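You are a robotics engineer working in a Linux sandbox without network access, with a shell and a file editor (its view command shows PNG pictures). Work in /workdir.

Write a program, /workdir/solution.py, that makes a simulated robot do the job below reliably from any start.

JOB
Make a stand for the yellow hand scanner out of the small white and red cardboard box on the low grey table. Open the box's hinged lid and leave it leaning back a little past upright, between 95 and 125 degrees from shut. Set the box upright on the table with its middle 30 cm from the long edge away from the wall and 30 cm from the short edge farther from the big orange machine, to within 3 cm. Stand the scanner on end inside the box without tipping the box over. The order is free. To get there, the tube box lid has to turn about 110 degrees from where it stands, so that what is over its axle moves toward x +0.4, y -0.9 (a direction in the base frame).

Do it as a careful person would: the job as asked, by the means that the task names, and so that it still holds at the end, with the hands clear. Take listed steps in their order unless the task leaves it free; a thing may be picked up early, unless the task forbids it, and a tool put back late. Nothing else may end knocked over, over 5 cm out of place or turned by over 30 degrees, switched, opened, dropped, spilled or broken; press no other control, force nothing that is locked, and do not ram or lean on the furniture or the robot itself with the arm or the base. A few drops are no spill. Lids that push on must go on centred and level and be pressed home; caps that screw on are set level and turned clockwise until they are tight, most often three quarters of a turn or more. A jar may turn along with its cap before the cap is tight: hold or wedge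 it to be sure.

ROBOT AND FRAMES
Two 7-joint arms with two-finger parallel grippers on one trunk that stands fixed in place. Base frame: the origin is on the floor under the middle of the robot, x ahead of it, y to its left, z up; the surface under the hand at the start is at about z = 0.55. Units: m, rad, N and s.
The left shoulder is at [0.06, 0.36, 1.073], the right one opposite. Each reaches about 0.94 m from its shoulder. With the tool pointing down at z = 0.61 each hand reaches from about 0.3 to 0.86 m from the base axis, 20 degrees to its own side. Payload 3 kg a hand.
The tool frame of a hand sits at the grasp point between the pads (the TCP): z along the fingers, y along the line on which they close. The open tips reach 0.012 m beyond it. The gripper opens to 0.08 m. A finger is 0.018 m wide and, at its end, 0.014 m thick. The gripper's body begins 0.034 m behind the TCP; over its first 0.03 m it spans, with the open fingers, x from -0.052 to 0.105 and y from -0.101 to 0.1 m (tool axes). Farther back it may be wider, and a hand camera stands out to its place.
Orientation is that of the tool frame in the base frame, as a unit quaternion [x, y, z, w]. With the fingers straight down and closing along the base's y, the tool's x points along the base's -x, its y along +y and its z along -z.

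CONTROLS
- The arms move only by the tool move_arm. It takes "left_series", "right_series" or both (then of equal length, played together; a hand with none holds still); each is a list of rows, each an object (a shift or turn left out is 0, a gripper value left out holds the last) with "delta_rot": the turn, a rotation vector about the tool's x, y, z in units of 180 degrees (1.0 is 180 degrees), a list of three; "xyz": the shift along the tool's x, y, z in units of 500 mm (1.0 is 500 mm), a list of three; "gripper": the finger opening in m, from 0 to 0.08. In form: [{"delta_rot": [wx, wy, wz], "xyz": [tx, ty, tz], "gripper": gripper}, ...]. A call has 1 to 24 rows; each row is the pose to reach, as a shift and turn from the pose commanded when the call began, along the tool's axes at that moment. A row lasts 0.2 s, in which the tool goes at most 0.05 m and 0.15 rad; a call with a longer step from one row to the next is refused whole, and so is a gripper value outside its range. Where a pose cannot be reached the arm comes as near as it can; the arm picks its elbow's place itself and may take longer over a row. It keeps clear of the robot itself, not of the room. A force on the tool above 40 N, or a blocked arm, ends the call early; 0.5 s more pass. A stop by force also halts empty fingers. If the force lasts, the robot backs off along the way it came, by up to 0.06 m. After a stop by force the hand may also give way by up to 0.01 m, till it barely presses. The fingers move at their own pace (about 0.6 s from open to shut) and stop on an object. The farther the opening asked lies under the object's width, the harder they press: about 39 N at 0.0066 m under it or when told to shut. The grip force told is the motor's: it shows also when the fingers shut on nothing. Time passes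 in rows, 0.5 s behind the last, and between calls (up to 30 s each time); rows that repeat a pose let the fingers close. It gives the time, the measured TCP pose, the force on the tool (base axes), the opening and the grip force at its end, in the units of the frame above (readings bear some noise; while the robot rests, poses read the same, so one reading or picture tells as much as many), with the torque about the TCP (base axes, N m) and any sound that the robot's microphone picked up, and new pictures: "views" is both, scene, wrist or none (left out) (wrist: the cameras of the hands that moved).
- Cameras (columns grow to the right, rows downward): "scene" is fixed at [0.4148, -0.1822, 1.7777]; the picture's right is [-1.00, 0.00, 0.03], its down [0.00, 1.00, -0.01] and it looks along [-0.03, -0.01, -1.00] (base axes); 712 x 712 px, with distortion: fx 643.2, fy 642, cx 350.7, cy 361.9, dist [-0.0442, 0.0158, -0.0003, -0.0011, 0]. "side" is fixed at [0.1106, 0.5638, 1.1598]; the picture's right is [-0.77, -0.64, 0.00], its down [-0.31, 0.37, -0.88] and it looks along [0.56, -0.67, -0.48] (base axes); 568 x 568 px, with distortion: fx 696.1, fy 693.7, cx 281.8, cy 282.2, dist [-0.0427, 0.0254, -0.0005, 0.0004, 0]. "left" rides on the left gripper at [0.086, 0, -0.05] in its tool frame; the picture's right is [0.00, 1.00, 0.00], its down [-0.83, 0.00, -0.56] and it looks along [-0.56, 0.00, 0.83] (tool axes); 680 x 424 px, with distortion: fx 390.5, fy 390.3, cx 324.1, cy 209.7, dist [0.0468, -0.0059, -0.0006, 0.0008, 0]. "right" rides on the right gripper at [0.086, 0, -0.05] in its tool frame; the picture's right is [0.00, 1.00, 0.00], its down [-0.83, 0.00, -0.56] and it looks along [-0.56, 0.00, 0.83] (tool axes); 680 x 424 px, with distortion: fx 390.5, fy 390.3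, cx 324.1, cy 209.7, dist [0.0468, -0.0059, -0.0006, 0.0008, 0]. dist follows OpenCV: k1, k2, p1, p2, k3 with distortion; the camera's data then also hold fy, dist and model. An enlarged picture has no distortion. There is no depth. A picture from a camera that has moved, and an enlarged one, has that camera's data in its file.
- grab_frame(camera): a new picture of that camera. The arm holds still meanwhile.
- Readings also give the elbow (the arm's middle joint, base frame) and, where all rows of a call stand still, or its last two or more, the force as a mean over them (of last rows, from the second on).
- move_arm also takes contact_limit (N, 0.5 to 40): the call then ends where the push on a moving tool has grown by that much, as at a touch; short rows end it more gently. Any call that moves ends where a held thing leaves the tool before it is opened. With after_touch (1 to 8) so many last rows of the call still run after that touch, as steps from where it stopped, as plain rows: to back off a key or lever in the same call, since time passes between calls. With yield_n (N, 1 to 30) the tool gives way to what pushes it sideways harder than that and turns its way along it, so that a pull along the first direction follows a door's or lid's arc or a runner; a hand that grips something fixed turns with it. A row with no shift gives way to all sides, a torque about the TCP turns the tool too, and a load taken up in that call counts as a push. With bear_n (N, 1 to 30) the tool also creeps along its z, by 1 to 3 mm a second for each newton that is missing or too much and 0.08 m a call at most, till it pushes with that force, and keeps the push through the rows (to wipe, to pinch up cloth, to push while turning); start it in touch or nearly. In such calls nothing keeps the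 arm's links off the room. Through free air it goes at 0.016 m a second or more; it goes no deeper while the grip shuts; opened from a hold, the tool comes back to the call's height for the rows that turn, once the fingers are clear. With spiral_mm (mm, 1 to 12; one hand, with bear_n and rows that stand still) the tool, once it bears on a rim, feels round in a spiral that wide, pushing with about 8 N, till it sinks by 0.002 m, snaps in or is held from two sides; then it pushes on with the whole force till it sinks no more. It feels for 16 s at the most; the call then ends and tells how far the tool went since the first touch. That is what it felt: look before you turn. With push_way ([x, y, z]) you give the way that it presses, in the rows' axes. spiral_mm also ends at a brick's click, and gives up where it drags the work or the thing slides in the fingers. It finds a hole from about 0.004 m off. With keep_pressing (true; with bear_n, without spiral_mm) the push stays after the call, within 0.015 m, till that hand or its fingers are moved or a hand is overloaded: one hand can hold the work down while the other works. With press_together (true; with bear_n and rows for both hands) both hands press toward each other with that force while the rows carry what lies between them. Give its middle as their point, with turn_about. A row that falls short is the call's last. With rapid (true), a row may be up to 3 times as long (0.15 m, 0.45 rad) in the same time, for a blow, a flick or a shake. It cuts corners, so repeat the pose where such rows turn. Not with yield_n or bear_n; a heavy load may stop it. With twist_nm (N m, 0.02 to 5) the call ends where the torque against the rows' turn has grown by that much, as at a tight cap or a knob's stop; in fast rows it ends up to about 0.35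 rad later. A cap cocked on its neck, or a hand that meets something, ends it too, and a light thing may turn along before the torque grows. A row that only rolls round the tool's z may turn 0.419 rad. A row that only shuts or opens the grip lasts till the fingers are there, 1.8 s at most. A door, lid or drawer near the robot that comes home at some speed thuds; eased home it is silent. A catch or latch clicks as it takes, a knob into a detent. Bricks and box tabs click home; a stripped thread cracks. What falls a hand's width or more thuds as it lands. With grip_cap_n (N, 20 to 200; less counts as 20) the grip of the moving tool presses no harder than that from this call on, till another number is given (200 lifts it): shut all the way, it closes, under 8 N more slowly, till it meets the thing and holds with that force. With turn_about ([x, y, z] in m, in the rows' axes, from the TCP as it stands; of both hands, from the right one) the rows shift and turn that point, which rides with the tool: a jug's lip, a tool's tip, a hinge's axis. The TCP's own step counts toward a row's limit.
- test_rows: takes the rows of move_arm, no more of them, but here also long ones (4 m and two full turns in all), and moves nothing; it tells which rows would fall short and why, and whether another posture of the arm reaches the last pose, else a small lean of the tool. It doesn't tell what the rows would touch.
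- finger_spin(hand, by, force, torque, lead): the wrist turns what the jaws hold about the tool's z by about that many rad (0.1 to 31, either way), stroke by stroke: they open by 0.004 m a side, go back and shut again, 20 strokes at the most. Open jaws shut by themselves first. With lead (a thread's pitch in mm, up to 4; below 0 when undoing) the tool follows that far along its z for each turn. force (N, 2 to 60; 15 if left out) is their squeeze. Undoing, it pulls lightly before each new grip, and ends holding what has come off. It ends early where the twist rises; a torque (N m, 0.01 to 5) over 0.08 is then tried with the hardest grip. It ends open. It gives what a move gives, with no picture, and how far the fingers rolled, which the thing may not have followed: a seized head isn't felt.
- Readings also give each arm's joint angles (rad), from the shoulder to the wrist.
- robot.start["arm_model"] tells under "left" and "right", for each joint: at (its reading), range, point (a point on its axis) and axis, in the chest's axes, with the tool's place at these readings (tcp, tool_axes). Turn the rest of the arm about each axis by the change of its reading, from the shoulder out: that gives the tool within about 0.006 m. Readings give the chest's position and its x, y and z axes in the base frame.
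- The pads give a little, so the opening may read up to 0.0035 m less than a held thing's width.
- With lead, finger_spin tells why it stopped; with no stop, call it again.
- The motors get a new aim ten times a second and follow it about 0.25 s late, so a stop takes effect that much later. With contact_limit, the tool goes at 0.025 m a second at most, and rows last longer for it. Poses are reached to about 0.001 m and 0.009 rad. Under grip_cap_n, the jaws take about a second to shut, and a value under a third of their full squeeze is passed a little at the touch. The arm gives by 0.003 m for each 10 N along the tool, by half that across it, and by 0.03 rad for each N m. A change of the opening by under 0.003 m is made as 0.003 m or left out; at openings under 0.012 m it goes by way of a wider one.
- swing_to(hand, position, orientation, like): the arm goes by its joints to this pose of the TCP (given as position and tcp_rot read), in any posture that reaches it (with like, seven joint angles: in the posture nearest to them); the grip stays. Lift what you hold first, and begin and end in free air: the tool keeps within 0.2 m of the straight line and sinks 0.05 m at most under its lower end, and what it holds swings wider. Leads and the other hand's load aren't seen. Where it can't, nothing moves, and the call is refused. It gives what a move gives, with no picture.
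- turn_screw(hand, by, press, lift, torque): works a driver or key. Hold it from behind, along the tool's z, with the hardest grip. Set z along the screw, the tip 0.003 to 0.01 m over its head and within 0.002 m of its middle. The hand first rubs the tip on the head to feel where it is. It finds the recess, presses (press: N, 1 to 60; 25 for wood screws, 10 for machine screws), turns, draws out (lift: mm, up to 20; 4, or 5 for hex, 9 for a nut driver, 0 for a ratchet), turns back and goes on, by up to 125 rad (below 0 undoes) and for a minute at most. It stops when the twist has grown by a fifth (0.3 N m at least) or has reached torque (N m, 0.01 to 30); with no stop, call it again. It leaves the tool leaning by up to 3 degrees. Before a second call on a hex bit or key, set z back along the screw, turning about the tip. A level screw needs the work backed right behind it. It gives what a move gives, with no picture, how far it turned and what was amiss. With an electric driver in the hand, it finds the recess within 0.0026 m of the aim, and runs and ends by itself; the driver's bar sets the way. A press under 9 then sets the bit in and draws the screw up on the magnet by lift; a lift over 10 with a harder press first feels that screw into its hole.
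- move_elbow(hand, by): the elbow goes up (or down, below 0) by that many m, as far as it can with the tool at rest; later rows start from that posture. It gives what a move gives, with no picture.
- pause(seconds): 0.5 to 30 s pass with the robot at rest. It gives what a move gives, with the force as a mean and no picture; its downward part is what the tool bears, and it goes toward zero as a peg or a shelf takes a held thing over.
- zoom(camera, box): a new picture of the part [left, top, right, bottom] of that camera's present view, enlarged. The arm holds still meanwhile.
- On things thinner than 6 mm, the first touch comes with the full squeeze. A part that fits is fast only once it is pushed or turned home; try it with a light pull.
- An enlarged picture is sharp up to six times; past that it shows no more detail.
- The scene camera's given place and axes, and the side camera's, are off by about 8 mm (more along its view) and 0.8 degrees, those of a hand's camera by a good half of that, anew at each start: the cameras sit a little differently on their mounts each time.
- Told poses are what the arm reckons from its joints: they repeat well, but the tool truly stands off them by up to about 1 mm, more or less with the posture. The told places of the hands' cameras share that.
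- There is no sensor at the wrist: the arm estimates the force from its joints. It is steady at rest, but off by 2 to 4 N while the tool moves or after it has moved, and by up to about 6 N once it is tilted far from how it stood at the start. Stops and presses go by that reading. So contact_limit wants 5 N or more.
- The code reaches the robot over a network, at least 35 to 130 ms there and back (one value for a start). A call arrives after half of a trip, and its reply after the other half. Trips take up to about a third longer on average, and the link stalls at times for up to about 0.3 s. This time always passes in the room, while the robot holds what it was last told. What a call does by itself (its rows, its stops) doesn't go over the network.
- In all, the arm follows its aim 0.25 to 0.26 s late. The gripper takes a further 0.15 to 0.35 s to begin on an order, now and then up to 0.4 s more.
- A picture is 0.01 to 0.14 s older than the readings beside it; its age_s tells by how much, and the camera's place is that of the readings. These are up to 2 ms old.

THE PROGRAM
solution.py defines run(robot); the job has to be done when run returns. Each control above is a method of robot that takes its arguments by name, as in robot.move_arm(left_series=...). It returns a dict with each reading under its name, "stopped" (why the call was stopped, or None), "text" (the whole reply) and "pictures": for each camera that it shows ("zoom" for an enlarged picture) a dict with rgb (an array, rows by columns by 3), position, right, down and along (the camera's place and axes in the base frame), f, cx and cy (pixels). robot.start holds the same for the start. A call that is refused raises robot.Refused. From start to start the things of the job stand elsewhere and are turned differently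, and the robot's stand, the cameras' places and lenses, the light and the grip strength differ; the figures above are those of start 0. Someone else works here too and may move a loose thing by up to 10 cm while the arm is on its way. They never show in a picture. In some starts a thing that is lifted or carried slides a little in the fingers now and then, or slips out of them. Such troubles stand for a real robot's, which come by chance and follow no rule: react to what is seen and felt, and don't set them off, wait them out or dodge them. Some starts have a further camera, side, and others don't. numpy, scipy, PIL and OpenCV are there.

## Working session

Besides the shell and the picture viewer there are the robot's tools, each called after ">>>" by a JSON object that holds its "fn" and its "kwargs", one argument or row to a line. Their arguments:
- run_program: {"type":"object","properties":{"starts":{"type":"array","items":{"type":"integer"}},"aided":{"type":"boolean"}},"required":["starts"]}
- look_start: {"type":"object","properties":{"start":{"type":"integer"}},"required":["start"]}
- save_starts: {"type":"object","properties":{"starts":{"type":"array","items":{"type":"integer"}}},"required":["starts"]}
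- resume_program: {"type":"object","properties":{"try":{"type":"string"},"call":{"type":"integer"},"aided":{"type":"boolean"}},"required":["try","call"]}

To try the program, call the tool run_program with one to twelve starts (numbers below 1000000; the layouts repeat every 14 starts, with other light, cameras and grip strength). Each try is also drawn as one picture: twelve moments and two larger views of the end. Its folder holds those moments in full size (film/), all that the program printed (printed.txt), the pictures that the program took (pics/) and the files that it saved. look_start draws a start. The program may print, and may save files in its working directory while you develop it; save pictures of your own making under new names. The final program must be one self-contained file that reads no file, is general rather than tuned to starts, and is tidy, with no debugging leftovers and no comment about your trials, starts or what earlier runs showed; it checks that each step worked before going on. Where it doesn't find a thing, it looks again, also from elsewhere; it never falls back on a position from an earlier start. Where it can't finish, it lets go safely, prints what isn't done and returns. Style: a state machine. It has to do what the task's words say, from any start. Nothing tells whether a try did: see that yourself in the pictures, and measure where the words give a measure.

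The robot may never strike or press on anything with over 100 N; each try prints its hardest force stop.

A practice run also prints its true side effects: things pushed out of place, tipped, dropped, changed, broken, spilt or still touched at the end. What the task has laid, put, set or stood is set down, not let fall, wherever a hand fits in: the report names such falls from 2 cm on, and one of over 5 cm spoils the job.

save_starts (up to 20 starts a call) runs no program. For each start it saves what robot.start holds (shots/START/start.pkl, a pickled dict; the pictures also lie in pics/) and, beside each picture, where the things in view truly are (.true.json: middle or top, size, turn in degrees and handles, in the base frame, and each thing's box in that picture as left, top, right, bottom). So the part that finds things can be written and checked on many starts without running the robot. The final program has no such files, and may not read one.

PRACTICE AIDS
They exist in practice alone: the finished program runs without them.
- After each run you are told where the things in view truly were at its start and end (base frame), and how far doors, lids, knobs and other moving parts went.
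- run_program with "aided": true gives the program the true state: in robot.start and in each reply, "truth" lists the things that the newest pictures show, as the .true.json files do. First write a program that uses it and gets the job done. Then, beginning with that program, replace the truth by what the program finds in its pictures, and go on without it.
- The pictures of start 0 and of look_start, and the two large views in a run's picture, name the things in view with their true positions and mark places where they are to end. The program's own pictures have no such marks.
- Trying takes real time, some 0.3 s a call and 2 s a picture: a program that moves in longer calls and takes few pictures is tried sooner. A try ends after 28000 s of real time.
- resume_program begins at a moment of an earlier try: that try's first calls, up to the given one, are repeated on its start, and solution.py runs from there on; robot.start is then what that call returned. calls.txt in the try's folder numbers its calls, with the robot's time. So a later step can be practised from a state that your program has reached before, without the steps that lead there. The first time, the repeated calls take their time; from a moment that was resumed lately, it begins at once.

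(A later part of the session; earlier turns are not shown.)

```bash
cd /workdir && cat src/i_job.py
```

```text
# --------------------------------------------------------------------------
# The job
# --------------------------------------------------------------------------

class State(Enum):
    SURVEY = auto()
    INSPECT = auto()
    CHOOSE = auto()
    DRAG_BOX = auto()
    OPEN_LID = auto()
    MOVE_BOX = auto()
    PICK_SCANNER = auto()
    STAND_SCANNER = auto()
    LAY_SCANNER_ASIDE = auto()
    CLEAR_HANDS = auto()
    RECOVER = auto()
    GIVE_UP = auto()
    END = auto()


class Part(Enum):
    LID = "open the lid to between 95 and 125 degrees"
    BOX = "set the box at its place"
    SCANNER = "stand the scanner in the box"


MOST_SETBACKS = 15
MOST_CHOICES = 40
CLEAR_MATCH = 0.85
ALL_ROUND = np.arange(0, 360, 10) * DEG
NEARBY = np.array([0, 15, -15, 30, -30]) * DEG
LID_ANGLES = np.array([0, 15, 30, 45, 60, 75, 90, 100, 110, 120, 135, 150]) * DEG
NEARLY_SHUT = 25 * DEG


class Job:
    """What is known of the room, and one method for each state; each returns the next state."""

    def __init__(self, robot):
        self.robot = robot
        self.arms = [Arm(robot, "left"), Arm(robot, "right")]
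        self.arm = None             # The working arm; the other one waits at home.
        self.table = self.box = self.scanner = None
        self.edges_measured = False
        self.watched = None         # The idle hand's picture of the box, and what hid parts of it.
        self.plan = None
        self.after_pick = None
        self.grasp = None           # The tool in the scanner's axes while it is held.
        self.away = np.zeros(3)     # The shift that frees the hand from its present work.
        self.setbacks = self.choices = 0

    def work(self):
        state = State.SURVEY
        while state is not State.END:
            try:
                state = getattr(self, state.name.lower())()
            except (Setback, self.robot.Refused) as trouble:
                print(f"Setback in {state.name}: {trouble}")
                self.setbacks += 1
                state = State.RECOVER if self.setbacks < MOST_SETBACKS else State.GIVE_UP

    # ---- What is known

    @property
    def goal(self):
        return self.table.carry([GOAL_FROM_EDGES, -GOAL_FROM_EDGES, 0])

    def other(self, arm):
        return self.arms[arm is self.arms[0]]

    def room(self, arm):
        return furniture(self.table) + self.other(arm).obstacles()

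    def undone(self):
        """The parts of the job that the last look did not show as done."""
        if self.box is None or self.scanner is None:
            return list(Part)
        stands = holds(self.box, self.scanner) and abs(self.scanner.R[2, 0]) > np.cos(12 * DEG)
        lid_margin, box_margin = (3 * DEG, 0.007) if stands else (6 * DEG, 0.015)
        done = {Part.LID: abs(self.box.lid - LID_GOAL) < LID_TOLERANCE - lid_margin,
                Part.BOX: np.linalg.norm(self.box.foot.p - self.goal) < GOAL_TOLERANCE - box_margin,
                Part.SCANNER: stands}
        return [part for part in Part if not done[part]]

    # ---- Getting about

    def travel(self, pose, posture, things=(TRAVEL_FLOOR,), load=NO_BALLS):
        """Take the working arm by its joints to that pose and posture."""
        arm = self.arm
        way = joint_way(arm.chain, arm.joints, posture, [*self.room(arm), *things], load, self.table)
        require(way, "there is no clear way for the arm")
        for via in way[:-1]:
            require(arm.swing(arm.chain.pose(via), via), "the arm was stopped on its way")
        require(arm.swing(pose, posture), "the arm was stopped on its way")

    def begin(self, plan, **how):
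        self.travel(plan.route.approach[0], plan.posture, **how)

    def withdraw(self):
        """Bring the hand from its work up to where it can travel."""
        away, self.away = self.away, np.zeros(3)
        self.arm.follow(retreat(self.arm.aim, away), 0.02)

    def send_home(self):
        if self.arm and self.arm.pose.gap(self.arm.home)[0] > 0.01:
            self.travel(self.arm.home, self.arm.home_joints)

    def take_over(self, arm):
        if arm is not self.arm:
            self.send_home()
            self.arm = arm

    def set_down(self, pose, away):
        """Lower the scanner toward that pose of the tool till it is felt to bear, then let go."""
        arm = self.arm
        require(arm.has_scanner(), "the scanner is not in the hand")
        arm.follow([pose.shifted(-UP * 0.012)], 0.003, contact_limit=6)
        self.scanner, self.grasp, self.away = arm.pose @ self.grasp.inverse(), None, away
        arm.grip(0.07)
        self.withdraw()

    # ---- Looking

    def view_from(self, target, distance, sides, lean, aside=0.0):
        """A picture of the target from the first of the sides that suits the arm, or None."""
        def route_of(side):
            return Route([looking(self.arm.camera, target, distance, side, lean, aside)])

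        plan = self.best_plan([self.arm], route_of, [(0.05 * k, s) for k, s in enumerate(sides)])
        if not plan:
            return None
        self.begin(plan)
        return self.arm.look()

    def wide_views(self):
        """Pictures from all cameras as they stand, then from a hand over each part of the table."""
        for camera in ("scene", "left", "right", "side"):
            if camera in self.robot.start["pictures"]:
                yield View(self.robot.grab_frame(camera=camera)["pictures"][camera])
        if self.table is not None:
            for arm, x in product(self.arms, (-0.15, 0.15)):
                self.take_over(arm)
                view = self.view_from(self.goal + [x, 0.12 * arm.outward, 0], 0.45,
                                      np.pi + 3 * NEARBY, 20 * DEG)
                if view:
                    yield view

    def spot_box(self, view):
        """Seek the box in this picture, near where it was; True if it shows clearly."""
        box = fit_box(view, self.box, self.box.lid == 0)
        if print_match(view, box) < CLEAR_MATCH:
            found, _ = find_box(view, box.foot.p, 0.14, ALL_ROUND, LID_ANGLES)
            box = max(box, found or box, key=partial(print_match, view))
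        if box.lid < 4 * DEG:
            box = fit_box(view, replace(box, lid=0), True)
        match = print_match(view, box)
        if match > 0.65:
            self.box = box
        return match > CLEAR_MATCH

    def view_box(self, swings=(40, -40), lean=0, aside=0.0):
        """A picture that shows the lid: from these angles off its front, or else from elsewhere."""
        tries = [(0.26, swings, lean, aside), (0.3, np.negative(swings), 10, 0), (0.36, swings, 30, 0),
                 *((0.36, [swing], -10, 0) for swing in (0, 90, -90, 180))]
        for distance, swings, lean, aside in tries:
            middle = self.box.lid_at(self.box.lid).carry([LID_LENGTH / 2, 0, 0])
            front, usual = (self.box.facing, -10) if self.box.lid > 50 * DEG else (np.pi, 10)
            sides = [front + swing * DEG + near for near in NEARBY for swing in swings]
            view = self.view_from(middle, distance, sides, (usual + lean) * DEG, aside)
            if view and self.spot_box(view):
                return view
        self.box = None
        raise Setback("the box is not where it was")

    def calibrate(self):
        """Learn how the working hand's camera sits on its mount."""
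        views = [self.view_box([45], -5, 0.05), self.view_box([0], 20), self.view_box([-45], 0, -0.05)]
        mount, box = fit_mount(views, self.box)
        require(min(print_match(view, box) for view in views) > 0.8, "the views of the box disagree")
        self.arm.mount, self.box = mount, box

    def measure_edges(self):
        """Find the two edges that the goal is measured from, from over the table's corner."""
        for inward in (0.13, 0.08, 0.18):
            view = self.view_from(self.table.carry([inward, -inward, 0]), 0.5,
                                  np.array([180, 135, 225, 90, 270]) * DEG, 25 * DEG)
            if view:
                table, seen = find_table(view, self.table, 0.04, np.arange(-3, 3.1, 0.5) * DEG, 0.002)
                if seen > 0.1:
                    self.table, self.edges_measured = table, True
                    return
        raise Setback("the table's edges do not show")

    def view_scanner(self):
        """Find the scanner near where it was; unless it lies flat, two views tell how it is tilted."""
        inside = holds(self.box, self.scanner)
        front, lean = (self.box.facing, 0.0) if inside else (np.pi, 20 * DEG)
        swings = (50, -50, 0, 100, -100) if inside else (0, 70, -70, 140, -140)
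        place, sights = self.scanner.carry(HANDLE_MIDDLE), []
        for distance, swing in zip((0.3, 0.3, 0.42, 0.42, 0.42), swings):
            view = self.view_from(place, distance, front + swing * DEG + NEARBY, lean)
            if view is None:
                continue
            scanner, match, sight = find_scanner(view, place, 0.3)
            if match < 0.4:
                continue
            sights.append(sight)
            if match < 0.93 or abs(scanner.R[2, 0]) > 0.5:
                if len(sights) < 2:
                    place = scanner.carry(HANDLE_MIDDLE)
                    continue
                scanner, match = best_scanner(sights[-2:], resting_guesses(sight), lambda _: FREE_MOVES)
            if match > 0.75:
                self.scanner = scanner
                return
        self.scanner = None
        raise Setback("the scanner is not where it was")

    def check_box_stayed(self, load=NO_BALLS):
        """The idle hand's camera tells whether the box has been moved since it was inspected."""
        earlier, balls = self.watched
        alike = likeness(earlier, self.other(self.arm).look(), self.box.corners,
                         np.vstack([balls, self.arm.balls(load)]))
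        require(alike is None or alike > 0.55, "the box has been moved")

    def check_lid_below(self):
        """The working hand's camera, just over the shut box, tells the same."""
        view = self.arm.look()
        seen = fit_box(view, self.box, True)
        require(print_match(view, seen) > 0.45 and seen.foot.gap(self.box.foot)[0] < 0.006,
                "the box has been moved")

    def check_scanner_below(self):
        """Just over the lying scanner, it tells whether that has been moved."""
        sights = scanner_sights(self.arm.look(), self.scanner.carry(HANDLE_MIDDLE), 0.06)
        require(sights, "the scanner has been moved")
        seen, match = best_scanner(sights[:1], [self.scanner], table_moves)
        require(match > 0.6 and self.scanner.gap(seen)[0] < 0.01, "the scanner has been moved")

    def check_grasp(self):
        """See that the scanner is still in the hand; how far it has slid out since the last check."""
        arm = self.arm
        require(arm.has_scanner(), "the scanner is not in the hand")
        self.scanner = arm.pose @ self.grasp.inverse()
        seen, match = find_held_scanner(arm.look(), self.scanner)
        slide = seen.p - self.scanner.p
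        if match < 0.7 or np.linalg.norm(slide) < 0.006 or slide @ arm.pose.R[:, 2] < 0:
            return 0.0
        self.scanner, self.grasp = seen, seen.inverse() @ arm.pose
        return np.linalg.norm(slide)

    # ---- Planning

    def best_plan(self, arms, route_of, options, things=()):
        """The cheapest plan; an option is a penalty followed by the arguments of `route_of`."""
        best = Plan()
        for (penalty, *option), arm in product(sorted(options, key=lambda o: o[0]), arms):
            penalty += 0.3 * (arm is not self.arm)
            if penalty < best.cost:
                route = route_of(*option)
                cost, posture = rate_route(arm.chain, arm.joints, route, [*self.room(arm), *things])
                best = min(best, Plan(cost + penalty, arm, posture, route, option))
        return best

    def places_round_box(self):
        places = [self.box.foot.p + reach * heading(way)
                  for reach, way in product((0.08, 0.15), ALL_ROUND[::4])]
        return [place for place in places if inland(self.table, place) > 0.11]

    def plan_lid(self, box, tilts=(40, 30, 22)):
        """The swing of the lid, if the box has room to give way to it."""
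        pushed = box.foot.nudged([-0.025, 0, 0, 0, 0, 0])
        cramped = (inland(self.table, pushed.p) < 0.05
                   or gaps([pushed], BOX_BALLS, furniture(self.table))[0] < 0)
        if cramped and box.lid < NEARLY_SHUT:
            return Plan()
        lean = DEG if box.lid < LID_GOAL else -DEG
        options = [(0.015 * (40 - tilt) + 0.1 * in_front, lean * tilt, in_front)
                   for tilt, in_front in product(tilts, (False, True))]
        return self.best_plan(self.arms, partial(lid_route, box), options, scanner_blocks(self.scanner))

    def plan_drag(self):
        """A slide of the shut box to where its lid is easy to open."""
        best = Plan()
        for place in sorted(self.places_round_box(), key=lambda p: np.linalg.norm(p - self.goal)):
            then = self.plan_lid(Box(*place[:2], self.box.facing, 0.0)).cost
            options = [(then + 0.01 * abs(lean), place, side, lean * DEG)
                       for side, lean in product(ALL_ROUND[::3], (0, 20, -20))]
            if then < best.cost:
                best = min(best, self.best_plan(self.arms, partial(drag_route, self.box), options,
                                                scanner_blocks(self.scanner)))
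            if best.cost < 1.2:
                break
        return best

    def plan_carry(self, place, facing):
        spin = wrap(facing - self.box.facing)
        options = [(0.1 * abs(way) + 25 * lift, place, way, pinch, lift) for way, pinch, lift
                   in product({spin, spin - 2 * np.pi * np.sign(spin)}, PINCHES, (0.01, 0.055))]
        return self.best_plan(self.arms, partial(box_route, self.box), options,
                              scanner_blocks(self.scanner))

    def plan_stand(self, arm, box, grasp):
        options = [(5 * forward + 0.5 * abs(side), forward, side)
                   for forward, side in product((0, 0.01, 0.018, 0.023), NEARBY)]
        return self.best_plan([arm], partial(stand_route, box, grasp), options, box_blocks(box))

    def plan_lay(self, arm, grasp):
        """A free spot for the scanner, well away from the box and from the box's goal."""
        spots = [self.table.carry([x, -y, 0])
                 for x, y in product((0.1, 0.2, 0.3, 0.4), (0.08, 0.15, 0.25, 0.35))]
        options = [(0.003 * abs(side - 190) + 3 * max(0.3 - np.linalg.norm(spot - self.box.foot.p), 0),
                    spot, side * DEG) for spot, side in product(spots, (190, 140, 240, 90))
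                   if min(np.linalg.norm(spot - p) for p in (self.goal, self.box.foot.p)) > 0.21]
        return self.best_plan([arm], partial(lay_route, grasp), options, box_blocks(self.box))

    def plan_pick(self, arms, box, then):
        """The best way to pick the scanner up, given the plan `then(arm, grasp)` that follows it."""
        best = Plan()
        rolls = [roll for roll in np.arange(4) * np.pi / 2
                 if (self.scanner @ scanner_grasp(roll, 0)).R[2, 2] < 0.5]
        for tilt, arm, roll in product((32, 45, 22, 15, 8), arms, rolls):
            grasp = scanner_grasp(roll, tilt * DEG)
            pick = self.best_plan([arm], partial(pick_route, self.scanner, box),
                                  [(0.01 * abs(tilt - 35), grasp)], box_blocks(box))
            if pick < best:
                best = min(best, replace(pick, cost=pick.cost + then(arm, grasp).cost))
        return best

    def plan_pick_to_stand(self, arms, box):
        return self.plan_pick(arms, box, lambda arm, grasp: self.plan_stand(arm, box, grasp))

    def plan_box_to_goal(self):
        """The carry that leaves the box facing the side from which a hand can bring the scanner."""
        best = Plan()
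        for helper, angle in product(self.arms, (120, 140, 100)):
            facing = azimuth(self.goal - helper.chain.points[0]) + angle * DEG * helper.outward
            then = self.plan_pick_to_stand([helper], Box(*self.goal[:2], facing, LID_GOAL)).cost
            if then < best.cost:
                carry = self.plan_carry(self.goal, facing)
                best = min(best, replace(carry, cost=carry.cost + then))
        return best

    def plan_box_aside(self):
        """A carry that makes room round the scanner."""
        places = sorted(self.places_round_box(), key=lambda p: -np.linalg.norm(p - self.scanner.p))
        return min((self.plan_carry(place, self.box.facing) for place in places[:4]), default=Plan())

    def ways_on(self, part):
        """Plans toward that part of the job with their states, the most direct first."""
        if part is Part.LID:
            yield State.OPEN_LID, self.plan_lid(self.box)
            if self.box.lid < NEARLY_SHUT:
                yield State.DRAG_BOX, self.plan_drag()
            yield State.OPEN_LID, self.plan_lid(self.box, (16, 10))
        elif part is Part.BOX:
            yield State.MOVE_BOX, self.plan_box_to_goal()
        else:
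            yield State.STAND_SCANNER, self.plan_pick_to_stand(self.arms, self.box)
        yield State.LAY_SCANNER_ASIDE, self.plan_pick(self.arms, self.box, self.plan_lay)
        if part is not Part.LID:
            yield State.MOVE_BOX, self.plan_box_aside()

    # ---- States

    def survey(self):
        """With the arms out of the way, find the table, the box and the scanner roughly."""
        if self.table is None:
            for arm in self.arms:
                require(arm.follow([arm.home], 0.045, grip=0.08), "the arm was stopped on its way")
                arm.home_joints = arm.joints
        self.send_home()
        for view in self.wide_views():
            if self.table is None:
                table, seen = find_table(view, AHEAD, 0.2, np.arange(-12, 13, 1.5) * DEG, 0.004)
                if seen < 0.07:
                    continue
                self.table = table
            for lids in ([0], LID_ANGLES[4::2]):
                if self.box is None:
                    box, match = find_box(view, self.goal, 0.36, ALL_ROUND, lids)
                    self.box = box if match > 0.7 else None
            if self.scanner is None:
                scanner, match, _ = find_scanner(view, self.goal + 0.02 * UP, 0.5)
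                self.scanner = scanner if match > 0.82 else None
            if self.box and self.scanner:
                return State.INSPECT if self.arm else State.CHOOSE
        raise Setback("the table, the box or the scanner does not show")

    def inspect(self):
        """Look closely at the scanner and the box with the working hand's camera."""
        if self.box is None or self.scanner is None:
            return State.SURVEY
        if self.arm.mount is None:
            self.calibrate()
        if not self.edges_measured:
            self.measure_edges()
        self.view_scanner()
        self.view_box()
        self.watched = self.other(self.arm).look(), self.arm.balls()
        return State.CHOOSE

    def choose(self):
        """Plan the next deed; an arm that takes over looks for itself first."""
        undone = self.undone()
        if not undone:
            return State.CLEAR_HANDS
        self.choices += 1
        if self.choices > MOST_CHOICES:
            return State.GIVE_UP
        state, self.plan = next(((s, p) for s, p in self.ways_on(undone[0]) if p), (None, None))
        require(self.plan, f"neither arm can {undone[0].value}")
        if self.plan.arm is not self.arm:
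            self.take_over(self.plan.arm)
            return State.INSPECT
        if state in (State.STAND_SCANNER, State.LAY_SCANNER_ASIDE):
            self.after_pick = state
            return State.PICK_SCANNER
        return state

    def drag_box(self):
        arm, route = self.arm, self.plan.route
        _, hover, press = route.approach
        self.begin(self.plan)
        require(arm.follow([hover], 0.015, grip=0.08), "the hand was stopped over the box")
        self.check_box_stayed()
        touched = not arm.follow([press.shifted(-UP * 0.006)], 0.002, contact_limit=5)
        require(touched, "the fingers did not meet the lid")
        arm.follow([arm.aim.shifted(route.work[0].p - press.p)], 0.01,
                   bear_n=6, push_way=(-UP @ arm.aim.R).tolist())
        self.box = Box(*arm.pose.p[:2], self.box.facing, 0.0)
        self.withdraw()
        return State.INSPECT

    def open_lid(self):
        arm, route = self.arm, self.plan.route
        _, hover, beside = route.approach
        self.begin(self.plan)
        require(arm.follow([hover], 0.02, grip=0.05), "the hand was stopped over the box")
        if self.box.lid == 0:
            self.check_lid_below()
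        self.check_box_stayed()
        require(arm.follow([beside], 0.01, contact_limit=8), "the fingers met the box too soon")
        self.check_box_stayed()
        self.away = route.away
        require(arm.follow(route.work, 0.006), "the fingers were stopped at the lid")
        self.box = replace(self.box, lid=LID_GOAL)
        self.withdraw()
        return State.INSPECT

    def move_box(self):
        arm, route = self.arm, self.plan.route
        self.begin(self.plan)
        arm.grip(0.04)
        for pose in route.approach[1:]:
            self.check_box_stayed()
            require(arm.follow([pose], 0.01, contact_limit=8), "the hand met the box too soon")
        arm.grip(0.0, grip_cap_n=25)
        in_hand = arm.pose.inverse() @ self.box.foot
        arrived = arm.follow(route.work[:-1], 0.012)
        arm.follow([arm.aim.shifted(UP * (route.work[-1].p - arm.aim.p))], 0.005, contact_limit=6)
        foot = arm.pose @ in_hand
        self.box = Box(*foot.p[:2], azimuth(foot.R[:, 0]), self.box.lid)
        arm.grip(0.03)
        require(arrived, "the box did not come all the way")
        self.withdraw()
        return State.INSPECT

    def pick_scanner(self):
        arm, route, (grasp,) = self.arm, self.plan.route, self.plan.option
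        _, hover, pick = route.approach
        self.begin(self.plan)
        require(arm.follow([hover], 0.02, grip=0.075), "the hand was stopped over the scanner")
        if holds(self.box, self.scanner):
            self.check_box_stayed()
        else:
            self.check_scanner_below()
        self.away = hover.p - pick.p
        require(arm.follow([pick], 0.01, contact_limit=8), "the fingers met the scanner too soon")
        arm.grip(0.0, grip_cap_n=200)
        require(arm.has_scanner(), "the fingers missed the scanner")
        self.grasp, self.away = grasp, np.zeros(3)
        require(arm.follow(route.work, 0.01), "the scanner did not come up")
        if self.check_grasp() > 0.01:
            self.set_down(pick, hover.p - pick.p)
            raise Setback("the scanner slid in the fingers")
        return self.after_pick

    def stand_scanner(self):
        arm = self.arm
        plan = self.plan_stand(arm, self.box, self.grasp)
        require(plan, "there is no way into the box")
        self.begin(plan, things=[TABLE_TOP, *box_blocks(self.box)], load=plan.route.load)
        for _ in range(2):
            self.check_box_stayed(plan.route.load)
            self.check_grasp()
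            route = stand_route(self.box, self.grasp, *plan.option)
            over, down = route.work
            require(arm.follow([over], 0.015), "the hand was stopped over the box")
        require(arm.follow([down.shifted(UP * 0.03)], 0.01, contact_limit=8),
                "the scanner met the box's rim")
        self.set_down(down, route.away)
        return State.INSPECT

    def lay_scanner_aside(self):
        arm = self.arm
        plan = self.plan_lay(arm, self.grasp)
        require(plan, "there is no free spot for the scanner")
        require(arm.follow([raised(arm.aim, plan.route.load)], 0.02), "the scanner did not come up")
        self.begin(plan, load=plan.route.load)
        self.check_grasp()
        route = lay_route(self.grasp, *plan.option)
        down, = route.work
        arm.follow([route.approach[0], down.shifted(UP * 0.05)], 0.02)
        self.set_down(down, route.away)
        return State.INSPECT

    def clear_hands(self):
        self.send_home()
        self.check_box_stayed()
        print("Done: the scanner stands in the open box, and the box is at its place.")
        return State.END

    def recover(self):
        """After a setback: lay the scanner down if it is still held, else get the hand clear."""
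        arm = self.arm
        if arm is None:
            return State.SURVEY
        if self.grasp is not None:
            arm.grip(0.0)
            if arm.has_scanner():
                return State.LAY_SCANNER_ASIDE
            lost = arm.pose @ self.grasp.inverse()
            self.scanner, self.grasp = resting(lost.R, lost.p), None
        if arm.width < 0.025:
            arm.grip(0.05)
        self.withdraw()
        return State.INSPECT

    def give_up(self):
        """Put down what the hand holds, take the hand away and tell what is not done."""
        arm = self.arm
        with suppress(Setback, self.robot.Refused):
            if self.grasp is not None and arm.has_scanner():
                self.set_down(arm.aim.shifted(UP * (TABLE_Z + 0.03 - arm.aim.p)), np.zeros(3))
            if arm:
                self.withdraw()
                self.send_home()
        for part in self.undone():
            print(f"Not done: {part.value}.")
        return State.END


def run(robot):
    Job(robot).work()
```

```bash
cd /workdir && cat src/a_head.py src/b_things.py src/c_vision.py
```

```text
"""Make a stand for the hand scanner out of the tube box.

A state machine looks at the table, decides what is still to do and does it:
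it lifts the lid by its lip, carries the box by one wall to its place, and
stands the scanner on its head inside. Each step is checked with the cameras.
"""

from collections import namedtuple
from contextlib import suppress
from dataclasses import dataclass, field, replace
from enum import Enum, auto
from functools import partial
from itertools import product

import cv2
import numpy as np
from scipy.optimize import least_squares
from scipy.spatial.transform import Rotation

DEG = np.pi / 180
UP = np.array([0.0, 0.0, 1.0])

# What the job asks for.
GOAL_FROM_EDGES, GOAL_TOLERANCE = 0.30, 0.03
LID_GOAL, LID_TOLERANCE = 110 * DEG, 15 * DEG

# Sizes of the things, in m.
TABLE_Z = 0.55
TABLE_DEPTH, TABLE_LENGTH = 0.60, 0.86
BOX_WIDTH, BOX_DEPTH, BOX_HEIGHT, CARD = 0.112, 0.108, 0.095, 0.0025
LID_LENGTH = 0.111
RIM_Z = TABLE_Z + BOX_HEIGHT
SCANNER_LENGTH = 0.16

# Between deeds the hands stay above this height, which is over the open lid.
TRAVEL_Z = RIM_Z + LID_LENGTH + 0.015


# --------------------------------------------------------------------------
# Geometry
# --------------------------------------------------------------------------

def unit(v):
    return np.asarray(v, float) / np.linalg.norm(v)


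def heading(angle):
    return np.array([np.cos(angle), np.sin(angle), 0.0])


def azimuth(v):
    return np.arctan2(v[1], v[0])


def wrap(angle):
    return (angle + np.pi) % (2 * np.pi) - np.pi


def turn(vector):
    return Rotation.from_rotvec(vector).as_matrix()


def turn_vector(matrix):
    return Rotation.from_matrix(matrix).as_rotvec()


@dataclass(frozen=True)
class Pose:
    """A place and three axes (columns); `a @ b` is b carried by a."""

    p: np.ndarray
    R: np.ndarray

    def __matmul__(self, other):
        return Pose(self.p + self.R @ other.p, self.R @ other.R)

    def inverse(self):
        return Pose(-self.R.T @ self.p, self.R.T)

    def carry(self, points):
        return np.asarray(points) @ self.R.T + self.p

    def local(self, points):
        return (np.asarray(points) - self.p) @ self.R

    def shifted(self, shift):
        return Pose(self.p + shift, self.R)

    def nudged(self, six):
        """Shifted and turned along its own axes."""
        return self @ Pose(np.asarray(six[:3], float), turn(six[3:]))

    def gap(self, other):
        return np.linalg.norm(other.p - self.p), np.linalg.norm(turn_vector(self.R.T @ other.R))


# --------------------------------------------------------------------------
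# The things
# --------------------------------------------------------------------------

@dataclass(frozen=True)
class Box:
    """The upright box: its middle, the way its printed front faces, and its lid's angle."""

    x: float
    y: float
    facing: float
    lid: float

    @property
    def foot(self):
        """At the middle of its bottom, with x out of the front."""
        return Pose(np.array([self.x, self.y, TABLE_Z]), turn(UP * self.facing))

    def lid_at(self, angle):
        """On the hinge, with x along the lid toward its lip and z out of its top."""
        return self.foot.nudged([-BOX_DEPTH / 2, 0, BOX_HEIGHT, 0, -angle, 0])

    @property
    def corners(self):
        walls = product((-BOX_DEPTH / 2, BOX_DEPTH / 2), (-BOX_WIDTH / 2, BOX_WIDTH / 2), (0, BOX_HEIGHT))
        lip = [(LID_LENGTH, y, 0) for y in (-BOX_WIDTH / 2, BOX_WIDTH / 2)]
        return np.vstack([self.foot.carry(list(walls)), self.lid_at(self.lid).carry(lip)])

    def plus(self, four):
        return Box(*(np.array([self.x, self.y, self.facing, self.lid]) + four))


def rounded_block(middle, half, radius):
    """Points whose hull is a block with rounded edges."""
    ways = np.array([unit(w) for w in product((0, 1), repeat=3) if any(w)])
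    corner = np.array(half) - radius + radius * ways
    return np.vstack([corner * signs for signs in product((-1, 1), repeat=3)]) + middle


# The scanner's frame lies at its middle: x toward the head, z out of the button's side.
HANDLE_MIDDLE, HANDLE_HALF = np.array([-0.025, 0, -0.003]), (0.055, 0.018, 0.015)
HEAD_MIDDLE, HEAD_HALF = np.array([0.055, 0, 0]), (0.025, 0.030, 0.018)
HANDLE = rounded_block(HANDLE_MIDDLE, HANDLE_HALF, 0.007)
HEAD = rounded_block(HEAD_MIDDLE, HEAD_HALF, 0.008)
BUTTON = np.array([[0.004, 0, z] + 0.010 * heading(a * DEG)
                   for z in (0.012, 0.017) for a in range(0, 360, 30)])


def holds(box, scanner):
    """Is one of the scanner's ends down inside the box?"""
    ends = box.foot.local(scanner.carry([HEAD_MIDDLE, -HEAD_MIDDLE]))
    return bool(np.all(np.abs(ends) < [BOX_DEPTH / 2, BOX_WIDTH / 2, 0.07], axis=1).any())


# --------------------------------------------------------------------------
# Vision
# --------------------------------------------------------------------------

class View:
    """An undistorted picture and the pose of its camera."""

    def __init__(self, picture, mount=np.zeros(6)):
        self.focal = np.array([picture["f"], picture.get("fy", picture["f"])])
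        self.centre = np.array([picture["cx"], picture["cy"]])
        lens = np.array([[self.focal[0], 0, self.centre[0]],
                         [0, self.focal[1], self.centre[1]], [0, 0, 1]])
        rgb = np.asarray(picture["rgb"], np.float32)
        self.size = np.array(rgb.shape[1::-1])
        maps = cv2.initUndistortRectifyMap(lens, np.array(picture.get("dist", [0.0] * 5), float),
                                           None, lens, tuple(self.size), cv2.CV_32FC1)
        self.rgb = cv2.remap(rgb, *maps, cv2.INTER_LINEAR, borderMode=cv2.BORDER_REPLICATE)
        axes = np.column_stack([picture[k] for k in ("right", "down", "along")])
        self.told = Pose(np.array(picture["position"], float), turn(turn_vector(axes)))
        self.remount(mount)

    def remount(self, mount):
        """Correct the told pose by how the camera truly sits on its mount."""
        self.pose = self.told.nudged(mount)

    def pixels(self, points):
        local = self.pose.local(points)
        return local[..., :2] / np.maximum(local[..., 2:], 0.01) * self.focal + self.centre

    def shows(self, pixels, border=4):
        return np.all((pixels > border) & (pixels < self.size - 1 - border), axis=-1)

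    def on_level(self, pixels, z):
        """Where the rays through these pixels meet the height z."""
        flat = (np.asarray(pixels) - self.centre) / self.focal
        rays = np.concatenate([flat, np.ones_like(flat[..., :1])], -1) @ self.pose.R.T
        return self.pose.p + rays * (z - self.pose.p[2]) / np.minimum(rays[..., 2:], -0.01)

    def scale(self, point):
        """Pixels to the metre at that point."""
        return self.focal[0] / max(self.pose.local(point)[2], 0.05)


def blur(image, sigma):
    return cv2.GaussianBlur(image, (0, 0), sigma)


def sample(image, pixels):
    return cv2.remap(image, pixels.astype(np.float32), None, cv2.INTER_LINEAR,
                     borderMode=cv2.BORDER_REPLICATE)


def draw_print(n=500):
    """The print on both faces of the lid: a frame, four tubes and the name under them."""
    cream, red, white, orange = (215, 213, 190), (110, 50, 46), (220, 222, 206), (172, 115, 55)
    patches = [(0.05, 0.05, 0.95, 0.95, red), (0.067, 0.067, 0.933, 0.933, cream),
               (0.16, 0.732, 0.836, 0.835, (170, 143, 128))]
    for left in (0.24, 0.39, 0.54, 0.69):
        patches += [(left, 0.157, left + 0.07, 0.48, red),
                    (left + 0.006, 0.164, left + 0.064, 0.48, white),
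                    (left, 0.48, left + 0.07, 0.62, orange)]
    image = np.full((n, n, 3), cream, np.float32)
    for left, top, right, bottom, colour in patches:
        image[round(top * n):round(bottom * n), round(left * n):round(right * n)] = colour
    return image


PRINT = draw_print()


def print_points(box, eye, n):
    """An n by n grid over that face of the lid which is turned to the eye."""
    lid = box.lid_at(box.lid)
    across, down = np.meshgrid(*2 * [(np.arange(n) + 0.5) / n])
    outer = lid.local(eye)[2] > 0
    return lid.carry(np.dstack([(down if outer else 1 - down) * LID_LENGTH,
                                (across - 0.5) * BOX_WIDTH, np.full((n, n), CARD * outer)]))


def light_and_warmth(rgb):
    """Two channels in which a shadow or a colour cast is a mere offset."""
    log = np.log(rgb + 12)
    return np.dstack([log[..., 1], 2 * (log[..., 0] - log[..., 2])])


def print_pattern(patch, sigma):
    """The detail in a patch of the lid's size, free of shading."""
    return light_and_warmth(blur(patch, sigma)) - light_and_warmth(blur(patch, 4 * sigma))


def print_errors(view, box, sigma, n=64):
    """How the picture differs from the print of a lid that stands so; 0 where it is out of view."""
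    pixels = view.pixels(print_points(box, view.pose.p, n))
    shown = view.shows(pixels, 0)[..., None]
    seen = print_pattern(sample(view.rgb, pixels), sigma) * shown
    drawn = print_pattern(cv2.resize(PRINT, (n, n), interpolation=cv2.INTER_AREA), sigma)
    seen *= np.sqrt(np.mean((drawn * shown) ** 2) / (np.mean(seen ** 2) + 1e-9))
    return ((seen - drawn)[::2, ::2] / drawn.std()).ravel()


def print_match(view, box):
    """1 for a perfect likeness, about 0 for none."""
    return 1 - np.mean(print_errors(view, box, 1.5) ** 2) / 2


def minimise(errors, steps, loss_scale, loss="soft_l1"):
    """The change, in multiples of about `steps`, that makes the errors least."""
    steps = np.asarray(steps, float)

    def slopes(x):
        return np.column_stack([errors((x + d) * steps) - errors((x - d) * steps)
                                for d in 0.25 * np.eye(len(steps))]) / 0.5

    return steps * least_squares(lambda x: errors(x * steps), np.zeros(len(steps)), slopes,
                                 loss=loss, f_scale=loss_scale, max_nfev=20, ftol=1e-4).x


def fit_box(view, box, lid_known):
    free = np.eye(4)[:3 if lid_known else 4]
    for sigma in (3.0, 1.5):
        change = minimise(lambda x: print_errors(view, box.plus(x @ free), sigma),
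                          free @ [0.001, 0.001, 0.02, 0.02], 1.0)
        box = box.plus(change @ free)
    return box


def find_box(view, around, reach, facings, lids, n=12):
    """Seek the lid's print with the box within `reach` of a point: the best box and its match."""
    steps = np.arange(-reach, reach + 0.001, 0.006)
    places = np.array([[around[0] + x, around[1] + y, 0] for x in steps for y in steps])
    places = places[view.shows(view.pixels(places + UP * RIM_Z), -60)]
    if not len(places):
        return None, 0.0
    image = light_and_warmth(blur(view.rgb, 0.003 * view.scale(places.mean(0) + UP * RIM_Z)))
    drawn = light_and_warmth(cv2.resize(blur(PRINT, 6), (n, n), interpolation=cv2.INTER_AREA))
    drawn = drawn[1:-1, 1:-1].reshape(-1, 2)
    drawn = unit((drawn - drawn.mean(0)).ravel())
    shifts = (places @ view.pose.R).astype(np.float32)[:, None]
    guesses = []
    for facing, lid in product(facings, lids):
        box = Box(0, 0, facing, lid)
        grid = print_points(box, view.pose.p - places.mean(0), n)[1:-1, 1:-1].reshape(-1, 3)
        local = shifts + view.pose.local(grid).astype(np.float32)
        pixels = local[..., :2] / np.maximum(local[..., 2:], 0.01) * view.focal + view.centre
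        seen = sample(image, pixels)
        seen = (seen - seen.mean(1, keepdims=True)).reshape(len(places), -1)
        score = seen @ drawn / (np.linalg.norm(seen, axis=1) + 1.0)
        best = score.argmax()
        guesses.append((score[best], box.plus([*places[best, :2], 0, 0])))
    guesses.sort(key=lambda guess: -guess[0])
    boxes = [fit_box(view, box, len(lids) == 1) for _, box in guesses[:4]]
    box = max(boxes, key=lambda b: print_match(view, b))
    return box, print_match(view, box)


def fit_mount(views, box):
    """How a hand's camera sits on its mount, from several views of the lid; also the box."""
    mount = np.zeros(6)
    free = np.eye(4)[:4 if box.lid else 3]
    for sigma in (5.0, 2.5, 1.2):
        def errors(x):
            for view in views:
                view.remount(mount + x[:6])
            moved = box.plus(x[6:] @ free)
            usual = (mount + x[:6]) / np.repeat([0.004, 0.003], 3)
            return np.concatenate([print_errors(v, moved, sigma) for v in views] + [usual])

        change = minimise(errors, [0.001] * 3 + [0.004] * 3 + [*free @ [0.001, 0.001, 0.02, 0.02]], 1.0)
        mount, box = mount + change[:6], box.plus(change[6:] @ free)
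    for view in views:
        view.remount(mount)
    return mount, box
```

```bash
cd /workdir && cat src/d_vision2.py src/e_vision3.py src/h_arm.py
```

```text
def outline(pixels):
    """The sides of the hull round these pixels, as outward normals and offsets."""
    hull = pixels[cv2.convexHull(pixels.astype(np.float32), returnPoints=False)[:, 0]]
    sides = np.roll(hull, -1, 0) - hull
    normals = sides[:, ::-1] * [1, -1] / (np.linalg.norm(sides, axis=1, keepdims=True) + 1e-9)
    return normals, (normals * hull).sum(1)


def outside(view, points, pixels):
    """How far each pixel lies outside the outline of the points (below 0: inside)."""
    normals, offsets = outline(view.pixels(points))
    return (pixels @ normals.T - offsets).max(1)


def hull_mask(view, pixels):
    mask = np.zeros(view.rgb.shape[:2], np.uint8)
    hull = cv2.convexHull(np.clip(pixels, -5000, 5000).round().astype(np.int32))
    return cv2.fillConvexPoly(mask, hull, 1) > 0


def yellow_patches(view):
    """The masks of all that has the handle's colour, each with its highlights filled in."""
    red, green, blue = np.moveaxis(blur(view.rgb, 0.7), 2, 0)
    depth = (green - blue) / (green + blue + 12) * (red > 0.95 * green) * (red < 1.7 * green)
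    cores = cv2.morphologyEx((depth > 0.27).astype(np.uint8), cv2.MORPH_OPEN, np.ones((3, 3)))
    count, labels, stats, _ = cv2.connectedComponentsWithStats(cv2.dilate(cores, np.ones((5, 5))))
    patches = []
    for k in range(1, count):
        if stats[k, cv2.CC_STAT_AREA] > 300:
            yellow = (labels == k) & (depth > 0.21)
            bright = red > 0.9 * np.median(red[yellow])
            patches.append(yellow | bright & hull_mask(view, np.argwhere(yellow)[:, ::-1]))
    return patches


def border_of(view, mask):
    contours, _ = cv2.findContours(mask.astype(np.uint8), cv2.RETR_LIST, cv2.CHAIN_APPROX_NONE)
    pixels = np.vstack([c[:, 0] for c in contours]).astype(float)
    pixels = pixels[view.shows(pixels, 10)]
    return pixels[::len(pixels) // 250 + 1]


Sight = namedtuple("Sight", "view mask border")


def border_errors(sight, scanner):
    """How far, in m, the yellow's border lies from where that scanner would have it."""
    view, _, border = sight
    eye = scanner.local(view.pose.p)
    off = outside(view, scanner.carry(HANDLE), border)
    if eye[2] > BUTTON[:, 2].min():
        off = np.maximum(off, -outside(view, scanner.carry(BUTTON), border))
    if eye[0] > HEAD[:, 0].min():
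        off = np.maximum(off, -outside(view, scanner.carry(HEAD), border))
    return off / view.scale(scanner.p)


def fit_scanner(sights, scanner, moves):
    """Fit the scanner to the sights by the six-vectors in `moves`, in its own axes."""
    for loss_scale in (0.004, 0.001):
        def errors(x):
            moved = scanner.nudged(x @ moves)
            return np.concatenate([border_errors(sight, moved) for sight in sights]) / loss_scale

        scanner = scanner.nudged(minimise(errors, np.ones(len(moves)), 1.0, "cauchy") @ moves)
    return scanner


def painted(view, points):
    return hull_mask(view, view.pixels(points))


def scanner_match(sight, scanner):
    """How well the yellow covers the handle, with a dark head where the head should be."""
    view, mask, _ = sight
    handle, head = painted(view, scanner.carry(HANDLE)), painted(view, scanner.carry(HEAD))
    eye = scanner.local(view.pose.p)
    if eye[2] > BUTTON[:, 2].min():
        handle &= ~painted(view, scanner.carry(BUTTON))
    if eye[0] > HEAD[:, 0].min():
        handle &= ~head
    overlap = (handle & mask).sum() / (handle | mask).sum()
    head &= ~mask
    mirrored = painted(view, scanner.carry(HEAD - [0.16, 0, 0])) & ~mask
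    if min(head.sum(), mirrored.sum()) < 30:
        return overlap
    contrast = np.log((np.median(view.rgb[mirrored]) + 5) / (np.median(view.rgb[head]) + 5))
    return overlap + np.clip(0.1 * contrast, -0.03, 0.03)


def resting(axes, handle_place):
    """The scanner with these axes on the table, its handle's middle over that place."""
    middle = np.array([*(handle_place - axes @ HANDLE_MIDDLE)[:2], TABLE_Z])
    return Pose(middle - UP * (HEAD @ axes[2]).min(), axes)


def table_moves(scanner):
    """Sliding and turning on the table, as six-vectors in the scanner's axes."""
    moves = np.zeros((3, 6))
    moves[:2, :3], moves[2, 3:] = 0.001 * scanner.R[:2], 0.02 * scanner.R[2]
    return moves


FREE_MOVES = np.diag([0.001] * 3 + [0.02] * 3)


def scanner_sights(view, place, reach):
    """The yellow patches of about the handle's size within reach of the place, largest first."""
    sights = []
    for mask in yellow_patches(view):
        pixels = np.argwhere(mask)[:, ::-1]
        off = np.linalg.norm(view.on_level(pixels.mean(0), place[2]) - place)
        area = len(pixels) / view.scale(place) ** 2
        border = border_of(view, mask)
        if off < reach and 0.0006 < area < 0.009 and len(border) > 30:
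            sights.append((area, Sight(view, mask, border)))
    return [sight for _, sight in sorted(sights, key=lambda pair: -pair[0])]


def resting_guesses(sight):
    """The scanner under that patch: lying on any side either way round, or on its head."""
    pixels = np.argwhere(sight.mask)[:, ::-1]
    spots = sight.view.on_level(pixels, TABLE_Z + 0.02)
    along = azimuth(np.linalg.eigh(np.cov(spots[:, :2].T))[1][:, 1])
    high = sight.view.on_level(pixels.mean(0), TABLE_Z + 0.105)
    return ([resting(turn(UP * (along + end)) @ turn([roll * DEG, 0, 0]), spots.mean(0))
             for roll in (0, 90, 180, 270) for end in (0, np.pi)]
            + [resting(turn(UP * yaw * DEG) @ turn([0, 90 * DEG, 0]), high) for yaw in range(0, 360, 45)])


def best_scanner(sights, guesses, moves_of):
    """The best of the guesses once each is fitted to the sights, and its match."""
    fits = [fit_scanner(sights, guess, moves_of(guess)) for guess in guesses]
    matches = [np.mean([scanner_match(sight, fit) for sight in sights]) for fit in fits]
    best = np.argmax([match + 0.02 * (fit.R[2, 2] > 0.9) for fit, match in zip(fits, matches)])
    return fits[best], matches[best]


def find_scanner(view, place, reach):
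    """Seek the scanner at rest on the table near the place: its pose, match and sight."""
    found = [(*best_scanner([sight], resting_guesses(sight), table_moves), sight)
             for sight in scanner_sights(view, place, reach)]
    return max(found, key=lambda one: one[1], default=(None, 0.0, None))


def find_held_scanner(view, expected):
    """The scanner in the hand, which may have slid from the expected pose, and its match.

    Only a band along the handle counts, since the machine behind it has much the same colour.
    """
    band = painted(view, expected.carry(HANDLE * [1.25, 1.2, 1.2] + [0.005, 0, 0]))
    mask = max((patch & band for patch in yellow_patches(view)), key=np.sum, default=band & False)
    if mask.sum() <= 0.1 * band.sum():
        return expected, 0.0
    border = border_of(view, mask)
    inner = cv2.erode(band.astype(np.uint8), np.ones((5, 5))) > 0
    border = border[inner[tuple(border.T[::-1].astype(int))]]
    guesses = [expected.shifted(slide * way) for slide in (0.001, 0.012)
               for way in (expected.R[:, 0], view.pose.R[:, 2])]
    return best_scanner([Sight(view, mask, border)], guesses, lambda _: FREE_MOVES[:3])


def likeness(earlier, later, points, balls):
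    """How alike two pictures from one place show what lies round the points, 1 at the most.

    What the balls hide is left out; None if that is nearly all.
    """
    region = cv2.dilate(painted(later, points).astype(np.uint8), np.ones((9, 9)))
    whole = region.sum()
    for ball in balls:
        if later.pose.local(ball[:3])[2] > 0.1:
            cv2.circle(region, later.pixels(ball[:3]).round().astype(int).tolist(),
                       round(1.2 * ball[3] * later.scale(ball[:3])), 0, -1)
    if region.sum() <= 0.2 * whole:
        return None
    details = [(np.log(blur(view.rgb, 1.2) + 12) - np.log(blur(view.rgb, 4) + 12))[region > 0].ravel()
               for view in (earlier, later)]
    return unit(details[0]) @ unit(details[1])


def tones(rgb):
    """Lightness and two hues, scaled so that a step of 1 sets another surface off from the table."""
    red, green, blue = np.moveaxis(np.log(rgb + 12), 2, 0)
    return np.dstack([green / 0.5, (red - green) / 0.12, (green - blue) / 0.10])


def edge_scores(plan, shown, grey, span):
    """For each cell of a plan: is it the end of a table edge that runs `span` cells along its row?

    The first array is for a table on the side of the later rows, the second for the other side.
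    """
    step = np.linalg.norm(np.roll(plan, 1, 0) - np.roll(plan, -1, 0), axis=2)
    step = np.tanh(step) * np.roll(shown, 3, 0) * np.roll(shown, -3, 0)
    is_table = np.exp(-0.5 * np.sum((plan - grey) ** 2, axis=2))
    sums = [np.cumsum(step * np.roll(is_table, side, 0), axis=1) for side in (-3, 3)]
    return [s[:, span:] - s[:, :-span] for s in sums]


def find_table(view, guess, reach, yaws, cell):
    """The table's frame and how much of its near and left edges is seen, in m.

    The frame lies at the corner between the long edge away from the wall and the short edge
    away from the machine, with x toward the wall and y to the left.
    """
    margin, deep, long = (round(v / cell) for v in (reach + 0.02, TABLE_DEPTH, TABLE_LENGTH))
    rows, columns = np.mgrid[-margin:deep + margin, -margin:long + margin]
    grid = np.dstack([rows, -columns, 0 * rows]) * cell
    image = blur(view.rgb, 1.0)
    best = (-1.0, guess, 0.0)
    for yaw in yaws:
        frame = guess.nudged([0, 0, 0, 0, 0, yaw])
        pixels = view.pixels(frame.carry(grid))
        plan, shown = tones(sample(image, pixels)), view.shows(pixels)
        inner = shown & (np.abs(rows / deep - 0.5) < 0.4) & (np.abs(columns / long - 0.35) < 0.25)
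        if not inner.any():
            continue
        grey = np.median(plan[inner], axis=0)
        near, far = edge_scores(plan, shown, grey, long)
        left, right = edge_scores(plan.swapaxes(0, 1), shown.T, grey, deep)
        loose = np.ones((round(0.012 / cell) + 1, 1), np.uint8)
        near, far = near[:-deep], cv2.dilate(far[deep:], loose)
        left, right = left[:-long].T, cv2.dilate(right[long:], loose).T
        score = near + left + far + right
        at = np.unravel_index(score.argmax(), score.shape)
        if score[at] > best[0]:
            best = score[at], Pose(frame.carry(grid[at]), frame.R), cell * min(near[at], left[at])
    return best[1:]


# --------------------------------------------------------------------------
# The arms
# --------------------------------------------------------------------------

class Setback(Exception):
    """A step did not go as meant."""


class Arm:
    """One arm with its gripper and its camera."""

    def __init__(self, robot, hand):
        self.robot, self.hand = robot, hand
        self.chain = Chain(robot.start, hand)
        self.aim = BASE
        self.read(robot.start)
        self.camera = self.pose.inverse() @ View(robot.start["pictures"][hand]).told
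        self.mount = None
        self.outward = 1 if hand == "left" else -1
        self.home = Pose(np.array([0.40, 0.5 * self.outward, 1.0]),
                         tool_axes(108 * DEG * self.outward, -10 * DEG))
        self.home_joints = self.joints

    def read(self, reply):
        """Take the readings; where the tool stayed off its aim, the robot goes on from the tool."""
        self.pose = Pose(np.array(reply[f"{self.hand}_position"]),
                         Rotation.from_quat(reply[f"{self.hand}_tcp_rot"]).as_matrix())
        self.joints = np.array(reply[f"{self.hand}_joint angles"])
        self.width = reply[f"{self.hand}_grip_width"]
        shift, spin = self.pose.gap(self.aim)
        if reply.get("stopped") or shift > 0.002 or spin > 0.012:
            self.aim = self.pose
        return not reply.get("stopped") and shift < 0.006 and spin < 0.06

    def play(self, poses, grip=None, **options):
        rows = []
        for pose in poses:
            step = self.aim.inverse() @ pose
            rows.append({"xyz": (step.p / 0.5).tolist(), "delta_rot": (turn_vector(step.R) / np.pi).tolist()})
            if grip is not None:
                rows[-1]["gripper"] = grip
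        reply = self.robot.move_arm(**{f"{self.hand}_series": rows}, **options)
        self.aim = poses[-1]
        return self.read(reply)

    def follow(self, poses, step=0.03, **options):
        """Move the tool through the poses, `step` m a row; False if it stopped or fell short."""
        poses = fill(self.aim, poses, step, min(0.12, 6 * step))
        return all(self.play(poses[k:k + 24], **options) for k in range(0, len(poses), 24))

    def grip(self, opening, **options):
        self.play([self.aim], opening, **options)

    def swing(self, pose, posture):
        reply = self.robot.swing_to(hand=self.hand, position=pose.p.tolist(), like=posture.tolist(),
                                    orientation=Rotation.from_matrix(pose.R).as_quat().tolist())
        self.aim = pose
        return self.read(reply)

    def look(self):
        picture = self.robot.grab_frame(camera=self.hand)["pictures"][self.hand]
        return View(picture, np.zeros(6) if self.mount is None else self.mount)

    def balls(self, load=NO_BALLS):
        return self.chain.balls(self.joints[None], np.vstack([HAND_BALLS, FINGER_BALLS, load]))[0]

    def has_scanner(self):
        return 0.022 < self.width < 0.045

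    def obstacles(self):
        """Itself at home, as the other arm must see it."""
        return [(Pose(ball[:3], np.eye(3)), np.zeros(3), ball[3] + 0.02)
                for ball in self.chain.balls(self.home_joints[None], HAND_BALLS)[0]]


@dataclass
class Plan:
    """One way to do a deed: which arm, from which posture, and with which of the options."""

    cost: float = np.inf
    arm: Arm = None
    posture: np.ndarray = None
    route: Route = None
    option: tuple = ()

    def __bool__(self):
        return bool(self.cost < np.inf)

    def __lt__(self, other):
        return self.cost < other.cost


def require(condition, trouble):
    if not condition:
        raise Setback(trouble)
```

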